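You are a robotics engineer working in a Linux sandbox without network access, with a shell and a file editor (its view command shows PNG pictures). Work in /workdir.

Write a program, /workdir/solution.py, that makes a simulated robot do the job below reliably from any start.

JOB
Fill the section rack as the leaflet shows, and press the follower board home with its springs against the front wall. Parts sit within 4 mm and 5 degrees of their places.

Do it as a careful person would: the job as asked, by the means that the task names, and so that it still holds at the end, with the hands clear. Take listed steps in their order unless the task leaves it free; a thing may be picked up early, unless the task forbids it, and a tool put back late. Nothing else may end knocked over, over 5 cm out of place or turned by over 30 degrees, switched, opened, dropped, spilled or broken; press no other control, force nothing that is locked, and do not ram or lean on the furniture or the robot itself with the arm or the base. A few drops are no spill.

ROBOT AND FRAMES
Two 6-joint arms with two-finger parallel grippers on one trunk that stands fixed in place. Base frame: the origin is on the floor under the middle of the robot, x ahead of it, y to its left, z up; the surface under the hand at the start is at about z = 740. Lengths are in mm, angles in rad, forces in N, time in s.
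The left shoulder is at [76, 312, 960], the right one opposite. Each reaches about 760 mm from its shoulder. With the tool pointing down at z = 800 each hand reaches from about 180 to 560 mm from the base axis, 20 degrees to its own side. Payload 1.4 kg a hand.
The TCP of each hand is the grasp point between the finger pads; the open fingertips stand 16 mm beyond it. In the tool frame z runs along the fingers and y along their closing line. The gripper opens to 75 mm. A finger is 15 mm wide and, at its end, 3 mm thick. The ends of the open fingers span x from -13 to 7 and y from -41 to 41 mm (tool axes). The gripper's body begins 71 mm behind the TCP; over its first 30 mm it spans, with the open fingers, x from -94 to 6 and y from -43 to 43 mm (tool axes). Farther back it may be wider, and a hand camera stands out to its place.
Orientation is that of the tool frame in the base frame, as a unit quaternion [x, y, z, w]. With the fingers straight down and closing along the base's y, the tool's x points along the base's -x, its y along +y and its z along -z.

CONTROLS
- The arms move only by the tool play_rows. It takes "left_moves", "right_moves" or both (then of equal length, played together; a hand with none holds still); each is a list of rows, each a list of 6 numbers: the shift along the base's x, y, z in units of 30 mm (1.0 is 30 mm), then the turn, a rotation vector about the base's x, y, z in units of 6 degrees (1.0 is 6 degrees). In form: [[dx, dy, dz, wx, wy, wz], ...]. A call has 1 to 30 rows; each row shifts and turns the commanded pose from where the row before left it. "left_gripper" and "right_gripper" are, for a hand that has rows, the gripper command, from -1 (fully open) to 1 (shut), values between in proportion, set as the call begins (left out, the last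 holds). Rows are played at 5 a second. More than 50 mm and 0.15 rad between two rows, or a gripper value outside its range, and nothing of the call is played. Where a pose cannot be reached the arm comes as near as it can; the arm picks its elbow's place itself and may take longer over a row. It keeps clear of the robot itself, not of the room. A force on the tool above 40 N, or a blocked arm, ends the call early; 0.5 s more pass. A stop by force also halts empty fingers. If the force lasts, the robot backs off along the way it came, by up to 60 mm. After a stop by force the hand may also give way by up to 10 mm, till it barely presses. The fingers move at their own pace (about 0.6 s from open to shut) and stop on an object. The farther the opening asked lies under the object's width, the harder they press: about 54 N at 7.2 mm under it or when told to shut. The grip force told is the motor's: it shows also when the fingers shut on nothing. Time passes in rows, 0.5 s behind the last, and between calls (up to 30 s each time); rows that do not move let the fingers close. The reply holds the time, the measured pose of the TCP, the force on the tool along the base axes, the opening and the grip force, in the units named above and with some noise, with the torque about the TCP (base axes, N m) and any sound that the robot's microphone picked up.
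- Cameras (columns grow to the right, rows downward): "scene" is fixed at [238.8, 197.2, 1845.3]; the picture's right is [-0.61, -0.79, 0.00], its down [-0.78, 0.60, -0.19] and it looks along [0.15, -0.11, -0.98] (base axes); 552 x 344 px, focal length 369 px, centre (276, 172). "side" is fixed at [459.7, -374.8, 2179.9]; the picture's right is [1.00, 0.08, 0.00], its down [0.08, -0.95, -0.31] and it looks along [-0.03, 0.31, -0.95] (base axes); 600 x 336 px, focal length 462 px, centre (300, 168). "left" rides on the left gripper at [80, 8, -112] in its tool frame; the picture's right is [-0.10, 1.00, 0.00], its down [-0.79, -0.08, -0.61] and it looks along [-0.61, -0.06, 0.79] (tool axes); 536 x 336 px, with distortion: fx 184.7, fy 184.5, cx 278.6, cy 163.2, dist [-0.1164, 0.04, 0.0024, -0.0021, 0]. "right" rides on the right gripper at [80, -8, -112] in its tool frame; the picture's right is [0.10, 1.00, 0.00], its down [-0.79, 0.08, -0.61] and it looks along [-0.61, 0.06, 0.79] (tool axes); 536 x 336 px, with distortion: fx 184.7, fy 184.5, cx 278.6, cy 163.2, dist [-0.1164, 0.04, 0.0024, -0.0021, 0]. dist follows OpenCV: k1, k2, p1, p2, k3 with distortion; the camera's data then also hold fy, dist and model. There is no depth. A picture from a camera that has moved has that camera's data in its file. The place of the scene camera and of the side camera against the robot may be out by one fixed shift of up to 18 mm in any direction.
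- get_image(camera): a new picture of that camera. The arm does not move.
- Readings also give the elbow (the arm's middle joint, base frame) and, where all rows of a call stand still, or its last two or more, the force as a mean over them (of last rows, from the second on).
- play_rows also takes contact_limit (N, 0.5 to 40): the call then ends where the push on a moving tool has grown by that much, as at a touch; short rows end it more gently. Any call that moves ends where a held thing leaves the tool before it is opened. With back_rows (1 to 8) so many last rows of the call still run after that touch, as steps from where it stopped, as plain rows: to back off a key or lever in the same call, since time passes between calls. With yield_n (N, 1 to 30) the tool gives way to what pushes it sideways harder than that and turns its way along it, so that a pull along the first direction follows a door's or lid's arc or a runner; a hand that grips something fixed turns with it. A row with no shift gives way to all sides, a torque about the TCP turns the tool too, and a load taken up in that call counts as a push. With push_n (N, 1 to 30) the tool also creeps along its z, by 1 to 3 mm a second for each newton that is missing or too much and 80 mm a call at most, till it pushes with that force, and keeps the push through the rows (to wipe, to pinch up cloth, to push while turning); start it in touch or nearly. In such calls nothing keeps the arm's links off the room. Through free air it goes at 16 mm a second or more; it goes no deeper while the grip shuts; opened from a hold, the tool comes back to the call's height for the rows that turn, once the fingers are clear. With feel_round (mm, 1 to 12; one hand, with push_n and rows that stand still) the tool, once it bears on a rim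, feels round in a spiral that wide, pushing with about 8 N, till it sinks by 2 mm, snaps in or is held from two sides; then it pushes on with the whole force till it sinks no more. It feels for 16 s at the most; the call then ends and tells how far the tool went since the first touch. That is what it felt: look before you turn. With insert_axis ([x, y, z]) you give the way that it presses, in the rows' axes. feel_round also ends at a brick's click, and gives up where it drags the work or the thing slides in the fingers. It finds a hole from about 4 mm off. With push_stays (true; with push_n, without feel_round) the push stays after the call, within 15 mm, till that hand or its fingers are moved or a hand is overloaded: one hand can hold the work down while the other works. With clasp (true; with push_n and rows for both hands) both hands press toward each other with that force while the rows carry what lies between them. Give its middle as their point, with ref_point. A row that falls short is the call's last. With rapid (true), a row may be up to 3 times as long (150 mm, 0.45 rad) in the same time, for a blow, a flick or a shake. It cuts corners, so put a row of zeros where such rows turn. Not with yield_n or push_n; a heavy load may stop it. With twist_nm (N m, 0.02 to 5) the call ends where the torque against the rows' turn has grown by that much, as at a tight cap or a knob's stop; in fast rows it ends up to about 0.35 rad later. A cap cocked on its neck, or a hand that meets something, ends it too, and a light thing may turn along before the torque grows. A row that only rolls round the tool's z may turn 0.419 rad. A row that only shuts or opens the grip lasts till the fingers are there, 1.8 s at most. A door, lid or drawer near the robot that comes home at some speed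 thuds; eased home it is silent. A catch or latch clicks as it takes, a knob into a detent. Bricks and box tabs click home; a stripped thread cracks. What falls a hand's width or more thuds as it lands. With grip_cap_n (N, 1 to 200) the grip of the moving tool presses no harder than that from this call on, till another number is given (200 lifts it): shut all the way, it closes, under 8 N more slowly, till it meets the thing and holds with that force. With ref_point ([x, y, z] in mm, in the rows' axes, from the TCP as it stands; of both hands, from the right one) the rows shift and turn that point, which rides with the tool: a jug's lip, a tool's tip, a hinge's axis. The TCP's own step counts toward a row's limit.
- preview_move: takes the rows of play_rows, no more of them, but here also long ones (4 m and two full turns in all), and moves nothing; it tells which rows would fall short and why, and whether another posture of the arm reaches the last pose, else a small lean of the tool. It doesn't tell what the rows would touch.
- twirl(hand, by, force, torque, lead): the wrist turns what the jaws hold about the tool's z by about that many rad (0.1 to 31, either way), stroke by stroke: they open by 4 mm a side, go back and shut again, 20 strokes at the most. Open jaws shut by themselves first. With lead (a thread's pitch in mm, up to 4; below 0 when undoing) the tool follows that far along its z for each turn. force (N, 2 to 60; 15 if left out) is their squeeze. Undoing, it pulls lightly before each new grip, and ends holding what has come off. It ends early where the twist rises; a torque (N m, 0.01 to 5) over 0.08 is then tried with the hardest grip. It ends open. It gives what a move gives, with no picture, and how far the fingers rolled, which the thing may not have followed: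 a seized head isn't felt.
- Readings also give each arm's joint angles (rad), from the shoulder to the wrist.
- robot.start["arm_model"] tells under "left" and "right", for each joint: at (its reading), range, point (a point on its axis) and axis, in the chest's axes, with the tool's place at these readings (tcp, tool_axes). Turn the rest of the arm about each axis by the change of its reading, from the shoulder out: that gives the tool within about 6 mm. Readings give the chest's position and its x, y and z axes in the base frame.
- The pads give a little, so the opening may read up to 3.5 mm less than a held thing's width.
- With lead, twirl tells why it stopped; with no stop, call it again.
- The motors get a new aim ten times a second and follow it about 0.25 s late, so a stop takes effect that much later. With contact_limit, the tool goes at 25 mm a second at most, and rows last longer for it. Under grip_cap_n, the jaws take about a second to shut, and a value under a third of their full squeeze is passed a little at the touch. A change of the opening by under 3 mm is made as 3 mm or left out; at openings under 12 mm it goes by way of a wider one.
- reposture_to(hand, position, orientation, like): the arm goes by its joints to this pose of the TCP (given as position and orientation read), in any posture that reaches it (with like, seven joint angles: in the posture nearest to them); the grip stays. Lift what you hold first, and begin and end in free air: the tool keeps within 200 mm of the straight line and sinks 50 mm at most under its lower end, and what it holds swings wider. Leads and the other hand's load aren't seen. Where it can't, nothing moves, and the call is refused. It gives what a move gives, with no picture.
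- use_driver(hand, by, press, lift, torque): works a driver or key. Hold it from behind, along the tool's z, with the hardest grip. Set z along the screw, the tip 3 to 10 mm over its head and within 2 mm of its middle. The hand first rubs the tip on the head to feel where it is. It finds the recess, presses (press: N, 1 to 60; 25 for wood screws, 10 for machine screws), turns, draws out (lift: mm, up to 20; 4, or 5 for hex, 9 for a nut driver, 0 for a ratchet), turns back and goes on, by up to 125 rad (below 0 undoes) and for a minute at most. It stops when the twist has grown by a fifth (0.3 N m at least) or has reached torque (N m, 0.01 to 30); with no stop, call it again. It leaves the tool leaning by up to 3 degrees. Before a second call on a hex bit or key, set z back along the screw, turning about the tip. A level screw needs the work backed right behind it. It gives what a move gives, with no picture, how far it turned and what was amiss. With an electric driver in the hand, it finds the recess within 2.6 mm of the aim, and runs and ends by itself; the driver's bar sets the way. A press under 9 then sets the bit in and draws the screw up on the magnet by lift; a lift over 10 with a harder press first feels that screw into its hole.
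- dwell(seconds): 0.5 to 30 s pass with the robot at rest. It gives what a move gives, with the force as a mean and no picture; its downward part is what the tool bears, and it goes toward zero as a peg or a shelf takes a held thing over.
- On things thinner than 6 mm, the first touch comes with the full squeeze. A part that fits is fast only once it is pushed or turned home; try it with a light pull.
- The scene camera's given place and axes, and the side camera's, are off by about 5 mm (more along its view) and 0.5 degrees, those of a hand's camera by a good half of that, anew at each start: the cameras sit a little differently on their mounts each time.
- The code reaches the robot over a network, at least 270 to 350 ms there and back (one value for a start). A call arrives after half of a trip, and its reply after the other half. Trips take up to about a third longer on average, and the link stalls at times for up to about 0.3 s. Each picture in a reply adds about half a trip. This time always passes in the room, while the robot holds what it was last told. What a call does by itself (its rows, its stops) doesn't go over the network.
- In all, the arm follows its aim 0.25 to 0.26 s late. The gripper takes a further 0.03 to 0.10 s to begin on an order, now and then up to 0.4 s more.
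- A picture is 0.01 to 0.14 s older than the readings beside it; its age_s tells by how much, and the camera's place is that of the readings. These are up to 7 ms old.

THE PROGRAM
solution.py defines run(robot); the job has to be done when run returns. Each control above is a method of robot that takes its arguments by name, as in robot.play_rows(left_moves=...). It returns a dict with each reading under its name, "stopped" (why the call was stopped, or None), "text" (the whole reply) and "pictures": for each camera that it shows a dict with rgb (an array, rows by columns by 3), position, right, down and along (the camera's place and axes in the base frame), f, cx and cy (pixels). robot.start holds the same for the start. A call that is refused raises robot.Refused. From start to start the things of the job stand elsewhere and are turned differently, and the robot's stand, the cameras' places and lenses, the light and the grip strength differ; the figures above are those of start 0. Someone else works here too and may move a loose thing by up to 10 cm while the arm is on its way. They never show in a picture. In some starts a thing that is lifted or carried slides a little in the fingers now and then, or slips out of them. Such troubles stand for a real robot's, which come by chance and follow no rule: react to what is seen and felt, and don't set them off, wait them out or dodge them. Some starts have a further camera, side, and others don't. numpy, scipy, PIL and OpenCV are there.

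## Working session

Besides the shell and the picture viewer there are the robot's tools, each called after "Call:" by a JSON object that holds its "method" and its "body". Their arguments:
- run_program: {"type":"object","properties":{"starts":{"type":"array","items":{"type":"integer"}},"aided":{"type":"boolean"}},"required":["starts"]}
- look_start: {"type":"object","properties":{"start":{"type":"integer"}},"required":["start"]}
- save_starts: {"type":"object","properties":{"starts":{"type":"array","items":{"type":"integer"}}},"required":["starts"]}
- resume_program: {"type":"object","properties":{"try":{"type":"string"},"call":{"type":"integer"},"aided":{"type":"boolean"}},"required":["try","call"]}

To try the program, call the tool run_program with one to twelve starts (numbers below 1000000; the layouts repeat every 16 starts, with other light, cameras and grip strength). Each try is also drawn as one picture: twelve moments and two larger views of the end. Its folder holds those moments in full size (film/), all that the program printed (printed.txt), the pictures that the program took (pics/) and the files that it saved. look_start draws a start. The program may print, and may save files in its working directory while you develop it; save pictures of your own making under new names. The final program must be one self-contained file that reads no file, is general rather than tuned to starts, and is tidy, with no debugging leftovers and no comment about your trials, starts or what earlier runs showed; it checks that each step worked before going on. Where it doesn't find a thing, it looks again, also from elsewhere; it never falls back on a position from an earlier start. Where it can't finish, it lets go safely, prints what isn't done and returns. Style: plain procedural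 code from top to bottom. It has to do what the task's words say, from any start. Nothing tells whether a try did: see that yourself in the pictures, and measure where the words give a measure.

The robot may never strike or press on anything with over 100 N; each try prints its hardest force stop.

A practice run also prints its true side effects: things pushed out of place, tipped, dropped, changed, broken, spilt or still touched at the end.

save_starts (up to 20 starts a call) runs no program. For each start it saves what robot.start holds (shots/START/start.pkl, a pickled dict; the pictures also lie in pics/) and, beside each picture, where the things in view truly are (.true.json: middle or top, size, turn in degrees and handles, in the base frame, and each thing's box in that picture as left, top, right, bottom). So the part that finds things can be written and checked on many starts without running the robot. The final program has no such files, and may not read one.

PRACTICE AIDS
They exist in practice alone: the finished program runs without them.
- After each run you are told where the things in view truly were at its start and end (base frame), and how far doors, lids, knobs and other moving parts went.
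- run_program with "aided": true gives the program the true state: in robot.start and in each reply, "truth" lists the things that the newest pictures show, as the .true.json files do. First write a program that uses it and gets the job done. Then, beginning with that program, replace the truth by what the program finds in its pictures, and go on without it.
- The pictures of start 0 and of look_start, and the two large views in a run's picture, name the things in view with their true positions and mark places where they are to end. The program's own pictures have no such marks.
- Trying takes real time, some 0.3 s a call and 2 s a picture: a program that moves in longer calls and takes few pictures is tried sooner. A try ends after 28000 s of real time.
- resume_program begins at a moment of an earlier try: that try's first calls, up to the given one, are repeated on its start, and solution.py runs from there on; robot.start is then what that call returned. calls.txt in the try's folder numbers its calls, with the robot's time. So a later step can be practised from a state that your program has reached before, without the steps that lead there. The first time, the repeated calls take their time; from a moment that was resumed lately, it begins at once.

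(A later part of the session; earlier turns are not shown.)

View /workdir/v/a.jpg

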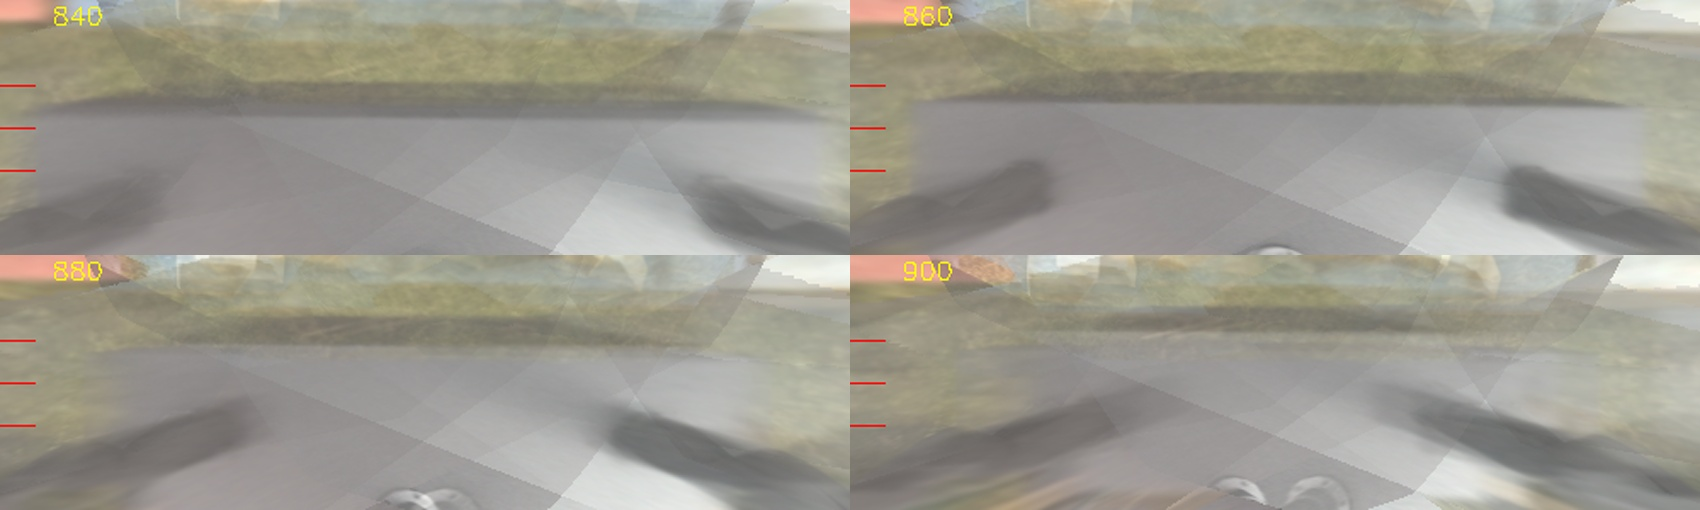

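```bash
cd /workdir; ls; wc -l src/*.py ex/*.py; cat build.sh; cat src/10_geometry.py src/20_shapes.py
```

```text
__pycache__
aik.py
ba1.py
ba2.py
ba3.py
ba4.py
ba5.pkl
ba5.py
build.sh
core.py
ex
ex.py
fit5.pkl
kin.py
lib0.py
mont.py
pics
runs
shots
solution.py
src
src_old
start0
t1.py
t10.py
t11.py
t12.py
t13.py
t14.py
t15.py
t16.py
t17.py
t18.py
t19.py
t2.py
t20.py
t21.py
t22.py
t3.py
t4.py
t5.py
t6.py
t7.py
t8.py
t9.py
v
vis0.py
  161 src/10_geometry.py
   90 src/20_shapes.py
  270 src/30_vision.py
  120 src/35_search.py
  134 src/40_motion.py
   89 src/50_paths.py
   67 src/60_plan.py
  127 src/65_handle.py
   84 src/70_insert.py
   60 src/dbg.py
   29 ex/common.py
   53 ex/e1.py
   14 ex/e10.py
   66 ex/e2.py
   60 ex/e3.py
   15 ex/e4.py
   19 ex/e5.py
   32 ex/e6.py
   23 ex/e7.py
   16 ex/e8.py
   28 ex/e9.py
 1557 total
#!/bin/bash
# dev build: sources + helpers + the given run file
cat /workdir/src/[0-8]*.py /workdir/src/dbg.py "$@" > /workdir/solution.py
python3 -m py_compile /workdir/solution.py
import cv2
import numpy as np
from scipy.fft import fft2, ifft2
from scipy.ndimage import gaussian_filter
from scipy.spatial.transform import Rotation

HANDS = ('left', 'right')
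TABLE = 740.0
DOWN = np.diag([-1.0, 1.0, -1.0, 1.0])


# ---------------------------------------------------------------- poses

def pose(R=np.eye(3), p=(0, 0, 0)):
    M = np.eye(4)
    M[:3, :3], M[:3, 3] = R, p
    return M


def shift(x=0.0, y=0.0, z=0.0):
    return pose(p=(x, y, z))


def twist(v):
    """Pose from a shift (mm) and a rotation vector (rad)."""
    return pose(cv2.Rodrigues(np.array(v[3:], float))[0], v[:3])


def turn(x=0.0, y=0.0, z=0.0):
    """Pose from a rotation vector in degrees."""
    return twist(np.r_[0, 0, 0, np.radians([x, y, z])])


def about(axis, angles):
    """Poses turned about one axis (0, 1 or 2) by angles in rad."""
    M = np.zeros(np.shape(angles) + (4, 4)) + np.eye(4)
    a, b = (axis + 1) % 3, (axis + 2) % 3
    M[..., a, a] = M[..., b, b] = np.cos(angles)
    M[..., b, a], M[..., a, b] = np.sin(angles), -np.sin(angles)
    return M


def untwist(M):
    return np.r_[M[:3, 3], Rotation.from_matrix(M[:3, :3]).as_rotvec()]


def inverse(M):
    return pose(M[:3, :3].T, -M[:3, :3].T @ M[:3, 3])


def carry(M):
    """The matrix that takes a twist in the frame M to the same motion as a twist in M's parent frame."""
    A = np.kron(np.eye(2), M[:3, :3])
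    A[:3, 3:] = np.cross(M[:3, 3], M[:3, :3].T).T
    return A


def apply(M, points):
    return np.asarray(points, float) @ np.swapaxes(M[..., :3, :3], -1, -2) + M[..., None, :3, 3]


def spread_of(x, y, z, about_x, about_y, about_z):
    return np.r_[x, y, z, np.radians([about_x, about_y, about_z])]


def yaw_of(M):
    return np.degrees(np.arctan2(M[1, 0], M[0, 0]))


def tilt_of(M):
    return np.degrees(np.arccos(np.clip(M[2, 2], -1, 1)))


def between(A, B, step=10.0):
    """Poses on the straight way from A to B, without A."""
    v = untwist(inverse(A) @ B)
    n = int(max(np.linalg.norm(v[:3]), 200 * np.linalg.norm(v[3:])) / step) + 1
    return np.array([A @ twist(v * k / n) for k in range(1, n + 1)])


# ---------------------------------------------------------------- arms

SIDE = {'left': 1, 'right': -1}
Q_LOW = np.array([-2.583, -1.536, 0.035, -1.536, 0.035, -2.059])
Q_HIGH = np.array([3.019, 2.059, 3.054, 1.536, 3.107, 2.059])
UPPER_ARM, FOREARM, FOREARM_BEND = 264.0, np.hypot(245, 60), np.arctan2(60, 245)
WRIST_LINK, WRIST_TO_TCP = 74.0, np.array([44.0, 0.0, 166.35])


def shoulder(hand):
    return np.array([60.0, 300.0 * SIDE[hand], 960.0])


def forward(hand, q):
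    """Tool poses for joint angles (..., 6)."""
    s, q = SIDE[hand], np.asarray(q, float)
    heading, fore = -s * q[..., 0], q[..., 1] + q[..., 2] - FOREARM_BEND
    lean = np.pi - q[..., 1] - q[..., 2] - q[..., 3]
    r = 20 + UPPER_ARM * np.sin(q[..., 1]) + FOREARM * np.sin(fore) + WRIST_LINK * np.sin(lean)
    z = UPPER_ARM * np.cos(q[..., 1]) + FOREARM * np.cos(fore) - WRIST_LINK * np.cos(lean)
    M = about(2, heading) @ about(1, -lean) @ about(0, s * (q[..., 4] - np.pi / 2)) @ about(2, s * q[..., 5]) @ DOWN
    M[..., :3, 3] = (np.stack([r * np.cos(heading), r * np.sin(heading), z], -1)
                     + shoulder(hand) + M[..., :3, :3] @ WRIST_TO_TCP)
    return M


def backward(hand, M):
    """Joint angles for tool poses (..., 4, 4); the elbow is past its end where they are too far."""
    s, R = SIDE[hand], M[..., :3, :3]
    w = M[..., :3, 3] - R @ WRIST_TO_TCP - shoulder(hand)
    heading = np.arctan2(w[..., 1], w[..., 0])
    c, n, d = np.cos(heading), np.sin(heading), R[..., 2]
    lean = np.arctan2(d[..., 0] * c + d[..., 1] * n, -d[..., 2])
    r = np.hypot(w[..., 0], w[..., 1]) - 20 - WRIST_LINK * np.sin(lean)
    z = w[..., 2] + WRIST_LINK * np.cos(lean)
    bend = np.arccos(np.clip((r * r + z * z - UPPER_ARM ** 2 - FOREARM ** 2) / (2 * UPPER_ARM * FOREARM), -1, 1))
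    q2 = np.arctan2(r, z) - np.arctan2(FOREARM * np.sin(bend), UPPER_ARM + FOREARM * np.cos(bend))
    q3 = np.where(bend > 0.2, bend + FOREARM_BEND, -1.0)
    q4 = np.pi - lean - q2 - bend - FOREARM_BEND
    q5 = np.pi / 2 + s * np.arcsin(np.clip(d[..., 1] * c - d[..., 0] * n, -1, 1))
    x0 = np.stack([-np.cos(lean) * c, -np.cos(lean) * n, -np.sin(lean)], -1)
    q6 = -s * np.arctan2((np.cross(x0, R[..., 0]) * d).sum(-1), (x0 * R[..., 0]).sum(-1))
    return np.stack([-s * heading, q2, q3, q4, q5, q6], -1)


def slack(q):
    """How far (rad) the joints are from their nearest end."""
    return np.minimum(q - Q_LOW, Q_HIGH - q).min(-1)


def loads(q):
    """The arm's own weight on shoulder, elbow and wrist, each about 1 when stretched out."""
    upper, fore, hand = np.sin(q[..., 1]), np.sin(q[..., 1] + q[..., 2] - 0.15), np.sin(q[..., 1:4].sum(-1))
    return np.stack([0.55 * upper + 0.4 * fore + 0.1 * hand, 0.8 * fore + 0.25 * hand, hand], -1)


# An arm's calibration: where the hand truly is, against what the motors read.
OFFSET, SAG, BASE, MOUNT, TRIM = slice(0, 6), slice(6, 9), slice(9, 15), slice(15, 21), slice(21, 27)
TRIM_SPREAD = spread_of(0.6, 0.6, 0.6, 0.2, 0.2, 0.2)
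ARM_SPREAD = np.r_[np.radians([0.6, 0.8, 0.8, 3.5, 2.5, 3.0]), np.radians([0.5] * 3), spread_of(12, 8, 4, 0.4, 0.6, 0.1),
                   spread_of(2, 2, 3, 0.3, 0.3, 0.3), TRIM_SPREAD]


def joint_error(cal, q):
    error = np.zeros_like(q) + cal[OFFSET]
    error[..., 1:4] += cal[SAG] * (loads(q) - [0.6, 0.7, 0.0])
    return error


def base_of(hand, cal):
    return shift(*shoulder(hand)) @ twist(cal[BASE]) @ shift(*-shoulder(hand))


def true_tool(hand, cal, q):
    return base_of(hand, cal) @ forward(hand, q + joint_error(cal, q)) @ twist(cal[TRIM])


def joints_for(hand, cal, M):
    """Motor angles that put the tool truly at M."""
    q = backward(hand, inverse(base_of(hand, cal)) @ M @ inverse(twist(cal[TRIM])))
    return q - joint_error(cal, q - cal[OFFSET])

# ---------------------------------------------------------------- shapes
# Each thing has its origin in the middle of its foot, x along its length and z up.
# The rack's x runs along the separators and its front wall is at -y.

RACK_HEIGHT, RACK_FLOOR, RACK_INNER = 116.0, 6.0, (109.0, 114.0)
SLOTS = (62.4, 11.0, -40.4)
HALF = {'rack': (121, 125), 'section': (54, 24), 'separator': (113, 1), 'follower': (108, 5)}
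HEIGHT = {'rack': RACK_HEIGHT, 'section': 108.0, 'separator': 88.0, 'follower': 108.0}
FOOT = {'rack': TABLE, 'section': TABLE, 'separator': TABLE + 8, 'follower': TABLE + 8}
NOTCH = 19.4
PLAIN, TOP, GROOVE = 0, 1, 2

# A finger from its tip back: z, thickness and the x of its slanted edge, in the tool frame.
FINGER = np.array([(16, 2.5, -3), (0, 6.5, -9), (-20, 12.5, -25), (-40, 20.5, -43), (-52, 24, -60), (-62, 24, -94)])


def box(x0, x1, y0, y1, z0, z1):
    return [(x0, y0, z0), (x1, y1, z1)]


def outline(x, y, z, style):
    """A level rectangle, run so that its inside lies to the left."""
    c = [(-x, -y, z), (x, -y, z), (x, y, z), (-x, y, z)]
    return [(c[k], c[(k + 1) % 4], style) for k in range(4)]


def shape_of(kind):
    """Edges (from, to, style) and solid boxes of a thing."""
    if kind == 'fingers':
        edges = []
        for s in (-1, 1):
            edges += [((6.5, s * 40.9, 7), (6.5, s * 43.9, -10), PLAIN),
                      ((6.5, s * 44.8, -13), (6.5, s * 56.5, -41), PLAIN),
                      ((-7, s * 35.5, 2), (-42, s * 37.4, -40), PLAIN)]
        return edges, []
    (x, y), h = HALF[kind], HEIGHT[kind]
    edges = outline(x, y, 0, PLAIN) + [((s * x, t * y, 0), (s * x, t * y, h), PLAIN) for s in (-1, 1) for t in (-1, 1)]
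    boxes = [box(-x, x, -y, y, 0, h)]
    if kind == 'rack':
        a, b = RACK_INNER
        edges += outline(x, y, h, TOP) + [(q, p, style) for p, q, style in outline(a, b, h, TOP)]
        boxes = [box(-x, -a, -y, y, 0, h), box(a, x, -y, y, 0, h), box(-a, a, -y, -b, 0, h), box(-a, a, b, y, 0, h),
                 box(-14, 14, -b, b, 0, RACK_FLOOR), box(-a, -93, -b, b, 0, RACK_FLOOR), box(93, a, -b, b, 0, RACK_FLOOR)]
        for s in (-1, 1):
            edges += [((s * 14, -s * b, RACK_FLOOR), (s * 14, s * b, RACK_FLOOR), TOP),
                      ((s * 93, s * b, RACK_FLOOR), (s * 93, -s * b, RACK_FLOOR), TOP),
                      ((16, s * b, 0), (91, s * b, 0), PLAIN), ((-16, s * b, 0), (-91, s * b, 0), PLAIN)]
            edges += [((s * a, slot, 22), (s * a, slot, h - 8), GROOVE) for slot in SLOTS]
    elif kind == 'section':
        edges = [e for e in edges if e[0][0] == e[1][0]]
        boxes = [box(-x, x, -NOTCH, NOTCH, 0, h), box(-x, -46, -y, y, 0, h), box(46, x, -y, y, 0, h)]
        for s in (-1, 1):
            edges += [((s * x, -s * y, h), (s * x, s * y, h), TOP),
                      ((s * 36, s * NOTCH, h), (-s * 36, s * NOTCH, h), TOP),
                      ((s * 53, s * y, h), (s * 47, s * y, h), TOP), ((-s * 47, s * y, h), (-s * 53, s * y, h), TOP),
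                      ((s * 36, s * NOTCH, 0), (-s * 36, s * NOTCH, 0), PLAIN)]
    else:
        edges += outline(x, y, h, TOP)
    return edges, boxes


def sampled(kind, step=5.0):
    """Points along the edges of a thing with their directions and styles, and its boxes."""
    edges, boxes = shape_of(kind)
    points, along, styles, numbers = [], [], [], []
    for number, (p, q, style) in enumerate(edges):
        d = np.subtract(q, p)
        n = max(2, int(np.linalg.norm(d) / step))
        points += [p + d * (k + 0.5) / n for k in range(n)]
        along += [d / np.linalg.norm(d)] * n
        styles += [style] * n
        numbers += [number] * n
    return {'points': np.array(points), 'along': np.array(along), 'style': np.array(styles),
            'edge': np.array(numbers), 'boxes': np.array(boxes, float).reshape(-1, 2, 3)}


SHAPES = {kind: sampled(kind) for kind in ('rack', 'section', 'separator', 'follower', 'fingers')}


def finger_points(side, opening):
    return np.array([(x, side * (opening / 2 + y), z) for z, thick, back in FINGER
                     for x in (back, 7) for y in (0, thick)], float)



def hand_boxes(opening):
    w = opening / 2
    return np.array([box(-94, 8, -46, 46, -220, -62), box(60, 102, -28, 28, -133, -89), box(-10, 7, -w - 7, w + 7, -5, 16),
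                     box(-30, 7, -w - 14, w + 14, -25, -5), box(-62, 7, -w - 24, w + 24, -62, -25)], float)
```

```bash
cd /workdir; cat src/30_vision.py src/35_search.py
```

```text
# ---------------------------------------------------------------- pictures

def project(view, X):
    """Pixels of points in the camera's frame, and their derivatives by those points."""
    z = np.maximum(X[:, 2], 1.0)
    x, y = X[:, 0] / z, X[:, 1] / z
    k1, k2, p1, p2, k3 = view['dist']
    r2 = np.minimum(x * x + y * y, 9.0)
    g, dg = 1 + r2 * (k1 + r2 * (k2 + r2 * k3)), 2 * (k1 + r2 * (2 * k2 + 3 * r2 * k3))
    uv = np.c_[x * g + 2 * p1 * x * y + p2 * (r2 + 2 * x * x), y * g + p1 * (r2 + 2 * y * y) + 2 * p2 * x * y]
    a, b, c = g + dg * x * x, dg * x * y, g + dg * y * y
    D = np.stack([np.c_[a, b, -a * x - b * y], np.c_[b, c, -b * x - c * y]], 1) / z[:, None, None]
    return uv * view['focal'] + view['centre'], D * view['focal'][:, None]


def camera_of(picture):
    axes = np.array([picture['right'], picture['down'], picture['along']]).T
    return pose(Rotation.from_matrix(axes).as_matrix(), picture['position'])


def smoothed(rgb):
    image = cv2.GaussianBlur(rgb.astype(np.float32), (0, 0), 0.6)
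    return image * (190 / np.percentile(image, 97))


def make_view(W, hand, picture):
    """A hand camera's picture with the arms' joints and the pixels that its own gripper leaves free."""
    joints = dict(W['joints'])
    joints[hand] = backward(hand, camera_of(picture) @ inverse(W['mount'][hand]))
    view = {'hand': hand, 'joints': joints, 'opening': dict(W['opening']), 'rgb': picture['rgb'],
            'image': smoothed(picture['rgb']), 'dist': picture['dist'], 'focal': np.array([picture['f'], picture['fy']]),
            'centre': np.array([picture['cx'], picture['cy']]) - 0.5, 'fingers': False}
    free = np.ones(view['image'].shape[:2], np.uint8)
    body = [(x, y, z) for x in (-40, 8) for y in (-46, 46) for z in (-62, -125)]
    to_camera = inverse(W['mount'][hand] @ twist(W['cal'][hand][MOUNT]))
    for points in (finger_points(-1, W['opening'][hand]), finger_points(1, W['opening'][hand]), body):
        uv = project(view, apply(to_camera, points))[0]
        cv2.fillConvexPoly(free, cv2.convexHull(np.round(uv).astype(np.int32)), 0)
    view['free'] = cv2.erode(free, np.ones((7, 7), np.uint8), borderValue=0)
    return view


def is_free(view, uv):
    rows, columns = view['free'].shape
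    return view['free'][np.clip(uv[:, 1], 0, rows - 1).astype(int), np.clip(uv[:, 0], 0, columns - 1).astype(int)] > 0


def is_hidden(points, eye, solids, beyond=1.0):
    """Which rays from the eye meet one of the solids (boxes, pose) before they reach their points."""
    hidden = np.zeros(len(points), bool)
    for boxes, M in solids:
        back = inverse(M)
        start = apply(back, [eye])
        ray = (apply(back, points) - start + 1e-9).T[:, None]
        t0, t1 = (boxes[:, 0] + 0.2 - start).T[..., None] / ray, (boxes[:, 1] - 0.2 - start).T[..., None] / ray
        enter, leave = np.minimum(t0, t1).max(0), np.maximum(t0, t1).min(0)
        hidden |= ((enter < leave) & (leave > 0) & (enter < beyond)).any(0)
    return hidden


def find_edges(view, uv, normal, style, reach):
    """Offset (px) of the likeliest picture edge along each normal, and a weight for it."""
    steps = np.arange(-np.ceil(reach.max()) - 2.5, np.ceil(reach.max()) + 2.6, 0.5)
    colour = 0
    for aside in (-1.2, 0, 1.2):
        xy = uv[:, None] + normal[:, None] * steps[:, None] + aside * (normal[:, ::-1] * [1, -1])[:, None]
        xy = xy.astype(np.float32)
        colour = colour + cv2.remap(view['image'], xy[..., 0], xy[..., 1], cv2.INTER_LINEAR,
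                                    borderMode=cv2.BORDER_REPLICATE) / 3
    change = colour[:, 6:-2] - colour[:, 2:-6]
    strength = np.linalg.norm(change, axis=2)
    strength = np.where(((style == TOP) & (reach > 3))[:, None] & (change[..., 0] > 0), 0.25 * strength, strength)
    groove = 1.5 * (colour[:, :-8, 0] + colour[:, 8:, 0] - 2 * colour[:, 4:-4, 0])
    strength = np.where((style == GROOVE)[:, None], np.maximum(groove, 0), strength)
    steps = steps[5:-5]
    before, here, after = strength[:, :-2], strength[:, 1:-1], strength[:, 2:]
    score = ((here >= before) & (here > after) & (np.abs(steps) <= reach[:, None])) * np.minimum(here, 40)
    score = score * np.exp(-(steps / reach[:, None]) ** 2)
    at = np.arange(len(uv)), score.argmax(1)
    fine = 0.25 * (before[at] - after[at]) / np.minimum(before[at] - 2 * here[at] + after[at], -1e-6)
    return steps[at[1]] + np.clip(fine, -0.25, 0.25), np.clip((here[at] - 5) / 14, 0, 1) * (score[at] > 0)


# ---------------------------------------------------------------- the estimate of arms and things
# One Kalman filter holds both arms' calibrations and the poses of all things. A held thing's pose is
# kept in its tool's frame.

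ARM_AT = {'left': slice(0, 27), 'right': slice(27, 54)}


def standing(kind, mm, degrees):
    """How unsure the pose of a thing is that stands on the table or in its stand."""
    sway = {'separator': 1.5, 'follower': 0.8}.get(kind, 0.05)
    return spread_of(mm, mm, 0.1, sway, 0.05, degrees)


def unsettle(W, things, frame, spread):
    """Allow for these things having moved together, by a twist of a frame given beside their poses."""
    A = np.zeros((len(W['cov']), 6))
    for thing in things:
        A[thing['at']] = carry(inverse(thing['pose']) @ frame) * spread
    W['cov'] = W['cov'] + A @ A.T


def put_at(W, thing, M, spread, frame=None):
    """Forget what was known of a thing's pose."""
    thing['pose'] = M
    W['cov'][thing['at'], :] = W['cov'][:, thing['at']] = 0
    unsettle(W, [thing], M if frame is None else frame, spread)


def add_thing(W, kind, M, spread):
    n = len(W['cov'])
    W['cov'] = np.pad(W['cov'], (0, 6))
    thing = {'kind': kind, 'hand': None, 'at': slice(n, n + 6), 'placed': False, 'seen': (0, 0.0)}
    put_at(W, thing, M, spread)
    W['things'].append(thing)
    return thing


def tool_of(W, hand):
    return true_tool(hand, W['cal'][hand], W['joints'][hand])


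def pose_of(W, thing):
    return tool_of(W, thing['hand']) @ thing['pose'] if thing['hand'] else thing['pose']


def eye_of(W, view):
    hand = view['hand']
    cal = W['cal'][hand]
    return true_tool(hand, cal, view['joints'][hand]) @ W['mount'][hand] @ twist(cal[MOUNT])


def tool_slopes(hand, cal, q):
    """The tool's twist in its own frame per unit of each calibration value."""
    moved = inverse(true_tool(hand, cal, q)) @ np.array([true_tool(hand, cal + d, q) for d in np.eye(len(cal)) * 1e-5])
    return np.c_[moved[:, :3, 3], moved[:, 2, 1], moved[:, 0, 2], moved[:, 1, 0]].T / 1e-5


def slopes_in(M, points, pull):
    """Change of pull . point per twist of the frame M, for points that ride in it."""
    local = pull @ M[:3, :3]
    return np.c_[local, np.cross(apply(inverse(M), points), local)]


def edge_points(W, view, things, dx):
    """The edge points of things that a view should show, with the estimate moved by dx."""
    hand = view['hand']
    if 'slopes' not in view:
        view['slopes'] = {h: tool_slopes(h, W['cal'][h], view['joints'][h]) for h in HANDS}
    cal = {h: W['cal'][h] + dx[ARM_AT[h]] for h in HANDS}
    tools = {h: true_tool(h, cal[h], view['joints'][h]) for h in HANDS}
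    eye = tools[hand] @ W['mount'][hand] @ twist(cal[hand][MOUNT])
    place = {id(t): tools.get(t['hand'], np.eye(4)) @ t['pose'] @ twist(dx[t['at']]) for t in W['things']}
    if view['fingers']:
        things = things + [{'kind': 'fingers', 'hand': hand}]
    frames = [place.get(id(t), tools[hand]) for t in things]
    shapes = [SHAPES[t['kind']] for t in things]
    owner = np.repeat(np.arange(len(things)), [len(shape['edge']) for shape in shapes])
    points = np.concatenate([apply(M, shape['points']) for M, shape in zip(frames, shapes)])
    along = np.concatenate([shape['along'] @ M[:3, :3].T for M, shape in zip(frames, shapes)])
    style, edge = (np.concatenate([shape[key] for shape in shapes]) for key in ('style', 'edge'))
    X = apply(inverse(eye), points)
    uv, D = project(view, X)
    tangent = np.einsum('nij,nj->ni', D, along @ eye[:3, :3])
    length = np.linalg.norm(tangent, axis=1)
    keep = (X[:, 2] > 20) & (length > 0.15) & is_free(view, uv)
    solids = [(SHAPES[t['kind']]['boxes'], place[id(t)]) for t in W['things']]
    solids += [(hand_boxes(view['opening'][h]), tools[h]) for h in HANDS if h != hand]
    keep[keep] = ~is_hidden(points[keep], eye[:3, 3], solids)
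    for number, t in enumerate(things):
        mine = keep & (owner == number)
        if t['kind'] == 'fingers':
            keep[owner == number] = True
        elif t['kind'] == 'separator':
            # of a thin board's twin edges only the outline counts
            keep[mine] = ~is_hidden(points[mine], eye[:3, 3], [(shapes[number]['boxes'], frames[number])], np.inf)
    points, owner = points[keep], owner[keep]
    normal = tangent[keep, ::-1] * [-1, 1] / length[keep, None]
    pull = np.einsum('ni,nij->nj', normal, D[keep]) @ eye[:3, :3].T
    J = np.zeros((len(points), len(dx)))
    J[:, ARM_AT[hand]] = -slopes_in(tools[hand], points, pull) @ view['slopes'][hand]
    J[:, ARM_AT[hand]][:, MOUNT] = -slopes_in(eye, points, pull)
    for number, t in enumerate(things):
        mine, carrier = owner == number, t['hand']
        if carrier:
            J[mine, ARM_AT[carrier]] += slopes_in(tools[carrier], points[mine], pull[mine]) @ view['slopes'][carrier]
        if t['kind'] != 'fingers':
            J[mine, t['at']] = slopes_in(frames[number], points[mine], pull[mine])
    return uv[keep], normal, style[keep], J, owner, edge[keep]


def fit(W, views, things, dx, reaches):
    """Move the estimate until the things' edges lie on those of the views.

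    Returns the move, the new covariance, and each thing's count of points and share of matched ones."""
    prior = np.linalg.inv(W['cov'])
    for limit in reaches:
        rows = []
        for view in views:
            uv, normal, style, J, owner, edge = edge_points(W, view, things, dx)
            if len(uv):
                doubt = np.sqrt(((J @ W['cov']) * J).sum(1))
                reach = np.clip(3 * doubt + 1, 2, limit)
                offset, weight = find_edges(view, uv, normal, style, reach)
                # points of one edge share their errors
                _, group, size = np.unique(owner * 100 + edge, return_inverse=True, return_counts=True)
                rows.append((J, offset, weight, owner, reach, 1 / (0.25 + 0.06 * size[group])))
        if not rows:
            return dx, W['cov'], [(0, 0.0)] * len(things)
        J, offset, weight, owner, reach, trust = (np.concatenate(column) for column in zip(*rows))
        step = np.zeros_like(dx)
        for _ in range(4):
            w = trust * weight / (1 + ((offset - J @ step) / (reach / 3)) ** 2)
            information = prior + J.T @ (J * w[:, None])
            step = np.linalg.solve(information, J.T @ (w * offset) - prior @ dx)
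        dx = dx + step
    match = np.minimum(2 * weight, 1) * np.exp(-(offset - J @ step) ** 2)
    seen = [(int((owner == k).sum()), match[owner == k].sum() / max(1, (owner == k).sum())) for k in range(len(things))]
    return dx, np.linalg.inv(information), seen


def age_trims(W, joints):
    """The small remainder of an arm's calibration holds only near the posture where it was seen."""
    for hand in HANDS:
        keep = np.exp(-0.03 - np.linalg.norm(joints[hand] - W['trimmed_at'][hand]) / 0.4)
        at = slice(ARM_AT[hand].start + TRIM.start, ARM_AT[hand].stop)
        W['cal'][hand][TRIM] *= keep
        W['cov'][at, :] *= keep
        W['cov'][:, at] *= keep
        W['cov'][at, at] += np.diag((1 - keep ** 2) * TRIM_SPREAD ** 2)
    W['trimmed_at'] = joints


def merit(seen):
    return sum(count * (share - 0.3) for count, share in seen)


def is_seen(thing):
    count, share = thing['seen']
    return count >= 15 and share > 0.45


def update(W, views, things, tries=1):
    """Take views of one moment into the estimate. Things that don't show where expected are left out."""
    age_trims(W, views[0]['joints'])
    root = np.linalg.cholesky(W['cov'])
    starts = [root @ W['random'].normal(size=len(root)) * (k > 0) for k in range(tries)]
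    dx, cov, seen = max((fit(W, views, things, start, (14, 9, 6, 4, 2.5, 2)) for start in starts),
                        key=lambda result: merit(result[2]))
    for thing, result in zip(things, seen):
        thing['seen'] = result
    good = [t for t in things if is_seen(t)]
    if good:
        dx, cov, _ = fit(W, views, good, dx, (2.5, 2))
        W['cov'] = (cov + cov.T) / 2
        for hand in HANDS:
            W['cal'][hand] += dx[ARM_AT[hand]]
        for thing in W['things']:
            thing['pose'] = thing['pose'] @ twist(dx[thing['at']])
    return merit(seen)


def fork(W):
    """A copy of the estimate to try something on."""
    return dict(W, cal={hand: W['cal'][hand].copy() for hand in HANDS}, cov=W['cov'].copy(),
                things=[dict(thing) for thing in W['things']])


# ---------------------------------------------------------------- finding things

CELL = 2.0
AREA = np.stack(np.meshgrid(np.arange(100, 868, CELL), np.arange(-640, 640, CELL)), -1)


def edge_map(W, views, kind):
    """Edges at the height of a thing's top, summed over views, with their doubled direction as phase.

    A separator's top is a thin light line."""
    points = np.c_[AREA.reshape(-1, 2), np.full(AREA.size // 2, FOOT[kind] + HEIGHT[kind])]
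    edges, cover = 0, 0
    for view in views:
        X = apply(inverse(eye_of(W, view)), points)
        uv = project(view, X)[0]
        sharp = np.clip((620 - np.linalg.norm(X, axis=1)) / 200, 0, 1) * (X[:, 2] > 20) * is_free(view, uv)
        uv, sharp = uv.reshape(AREA.shape).astype(np.float32), sharp.reshape(AREA.shape[:2])
        image = cv2.remap(view['image'], uv[..., 0], uv[..., 1], cv2.INTER_LINEAR)
        step = ((cv2.Sobel(image, -1, 1, 0) + 1j * cv2.Sobel(image, -1, 0, 1)) ** 2).sum(-1)
        found = step / (np.abs(step) + 90 ** 2)
        if kind == 'separator':
            red, line = image[..., 0], 0
            for way in np.exp(1j * np.arange(8) * np.pi / 8):
                sides = [cv2.warpAffine(red, np.c_[np.eye(2), [d * way.real, d * way.imag]], red.shape[::-1]) for d in (-2, 2)]
                line = line + np.maximum(red - np.maximum(*sides), 0) * way ** 2
            found = 0.5 * found + line / (np.abs(line) + 12)
        edges, cover = edges + sharp * found, cover + sharp
    return edges / (cover + 1)


def footprint(kind, M, margin):
    """The cells of the search area that a thing covers."""
    return (np.abs((AREA - M[:2, 3]) @ M[:2, :2]) < np.add(HALF[kind], margin)).all(-1)


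def candidates(W, views, kind, count, blur=0.5):
    """The (score, pose) where the top of a further standing thing best matches the views."""
    edges = gaussian_filter(edge_map(W, views, kind), blur).astype(np.complex64)
    for thing in W['things']:
        edges[footprint(thing['kind'], pose_of(W, thing), 4)] = 0
    shape = sampled(kind, CELL)
    top = (shape['style'] == TOP) & (shape['points'][:, 2] == HEIGHT[kind])
    points, along = shape['points'][top], shape['along'][top]
    weight = np.ones(len(points)) / len(points)
    if kind == 'separator':
        # a mere line must end where the board does
        beyond = np.array([(s * x, 0, 0) for s in (-1, 1) for x in np.arange(120, 160, CELL)])
        points, along = np.r_[points, beyond], np.r_[along, 0 * beyond + [1, 0, 0]]
        weight = np.r_[weight, np.full(len(beyond), -0.7 / len(beyond))]
    edges, best, yaws = fft2(edges), np.zeros(edges.shape), np.zeros(edges.shape)
    for yaw in np.arange(0, 90 if kind == 'rack' else 180, 4 if kind == 'section' else 1.5):
        cells, way = np.round(apply(turn(z=yaw), points) / CELL).astype(int), apply(turn(z=yaw), along)
        template = np.zeros(edges.shape, np.complex64)
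        np.add.at(template, (cells[:, 1], cells[:, 0]), -weight * (way[:, 0] + 1j * way[:, 1]) ** 2)
        score = ifft2(edges * np.conj(fft2(template))).real
        best, yaws = np.maximum(best, score), np.where(score > best, yaw, yaws)
    found = []
    for _ in range(count):
        at = np.unravel_index(best.argmax(), best.shape)
        found.append((best[at], shift(*AREA[at], FOOT[kind]) @ turn(z=yaws[at])))
        best[footprint(kind, found[-1][1], np.add(HALF[kind], 10 * (kind != 'section')) * (1 if kind != 'rack' else 0))] = 0
    return found


def tried(W, views, kind, M, mm, degrees):
    """Fit a further thing to views, beginning at M. Returns its merit, its share of matched points and its pose."""
    trial = fork(W)
    thing = add_thing(trial, kind, M, standing(kind, mm, degrees))
    dx, _, seen = fit(trial, views, [thing], np.zeros(len(trial['cov'])), (8, 5, 3, 2.5, 2))
    return merit(seen), seen[0][1], M @ twist(dx[thing['at']])


def faced_right(W, views, M):
    """The rack's pose or that turned half round, whichever has the slots where the views show them."""
    r = [tried(W, views, 'rack', M @ turn(z=angle), 1, 0.3) for angle in (0, 180)]
    print('   flip', r[0][0], r[1][0]) if VERBOSE else 0
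    return max(r, key=lambda result: result[0])[2]


def find_rack(W, views):
    """Find the rack with cameras that are still far off, and calibrate them on it."""
    seeds = []
    for view in views:
        for _, M in candidates(W, [view], 'rack', 2, 2.0):
            for angle in (0, 90):
                trial = fork(W)
                rack = add_thing(trial, 'rack', M @ turn(z=angle), standing('rack', 40, 5))
                seeds.append((update(trial, [view], [rack]), view, trial))
    _, first, trial = max(seeds, key=lambda seed: seed[0])
    rack, shown = trial['things'][0], set()
    rest = [view for view in views if view is not first]
    rest.sort(key=lambda view: (view['hand'] != first['hand'], -len(edge_points(trial, view, [rack], 0 * trial['cov'][0])[0])))
    for view in rest:
        if update(trial, [view], [rack], 6 if view['hand'] in shown else 24) > 100:
            shown.add(view['hand'])
    if len(shown) < 2:
        return False
    rack['pose'] = faced_right(dict(trial, things=[]), views, rack['pose'])
    W.update(trial)
    return True


def overlap(kind, M, thing):
    points = apply(M, thing_points(kind))
    return clearance(points, [(thing['kind'], thing['pose'])]) < -0.5


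def find_parts(W, views, kind, count):
    """The poses of up to so many further parts of a kind."""
    trial, found = fork(W), []
    results = [tried(trial, views, kind, M, 4, 2) for M in candidates(W, views, kind, count + 8)]
    for m, share, M in sorted(results, key=lambda result: -result[0]):
        ov = any(overlap(kind, M, thing) for thing in trial['things'])
        print('      res', kind, M[:2, 3].round(), round(yaw_of(M)), '%.0f %.2f' % (m, share), 'overlap' * ov) if VERBOSE else 0
        if len(found) < count and share > 0.4 and not ov:
            add_thing(trial, kind, M, standing(kind, 1, 1))
            found.append(M)
    return found
```

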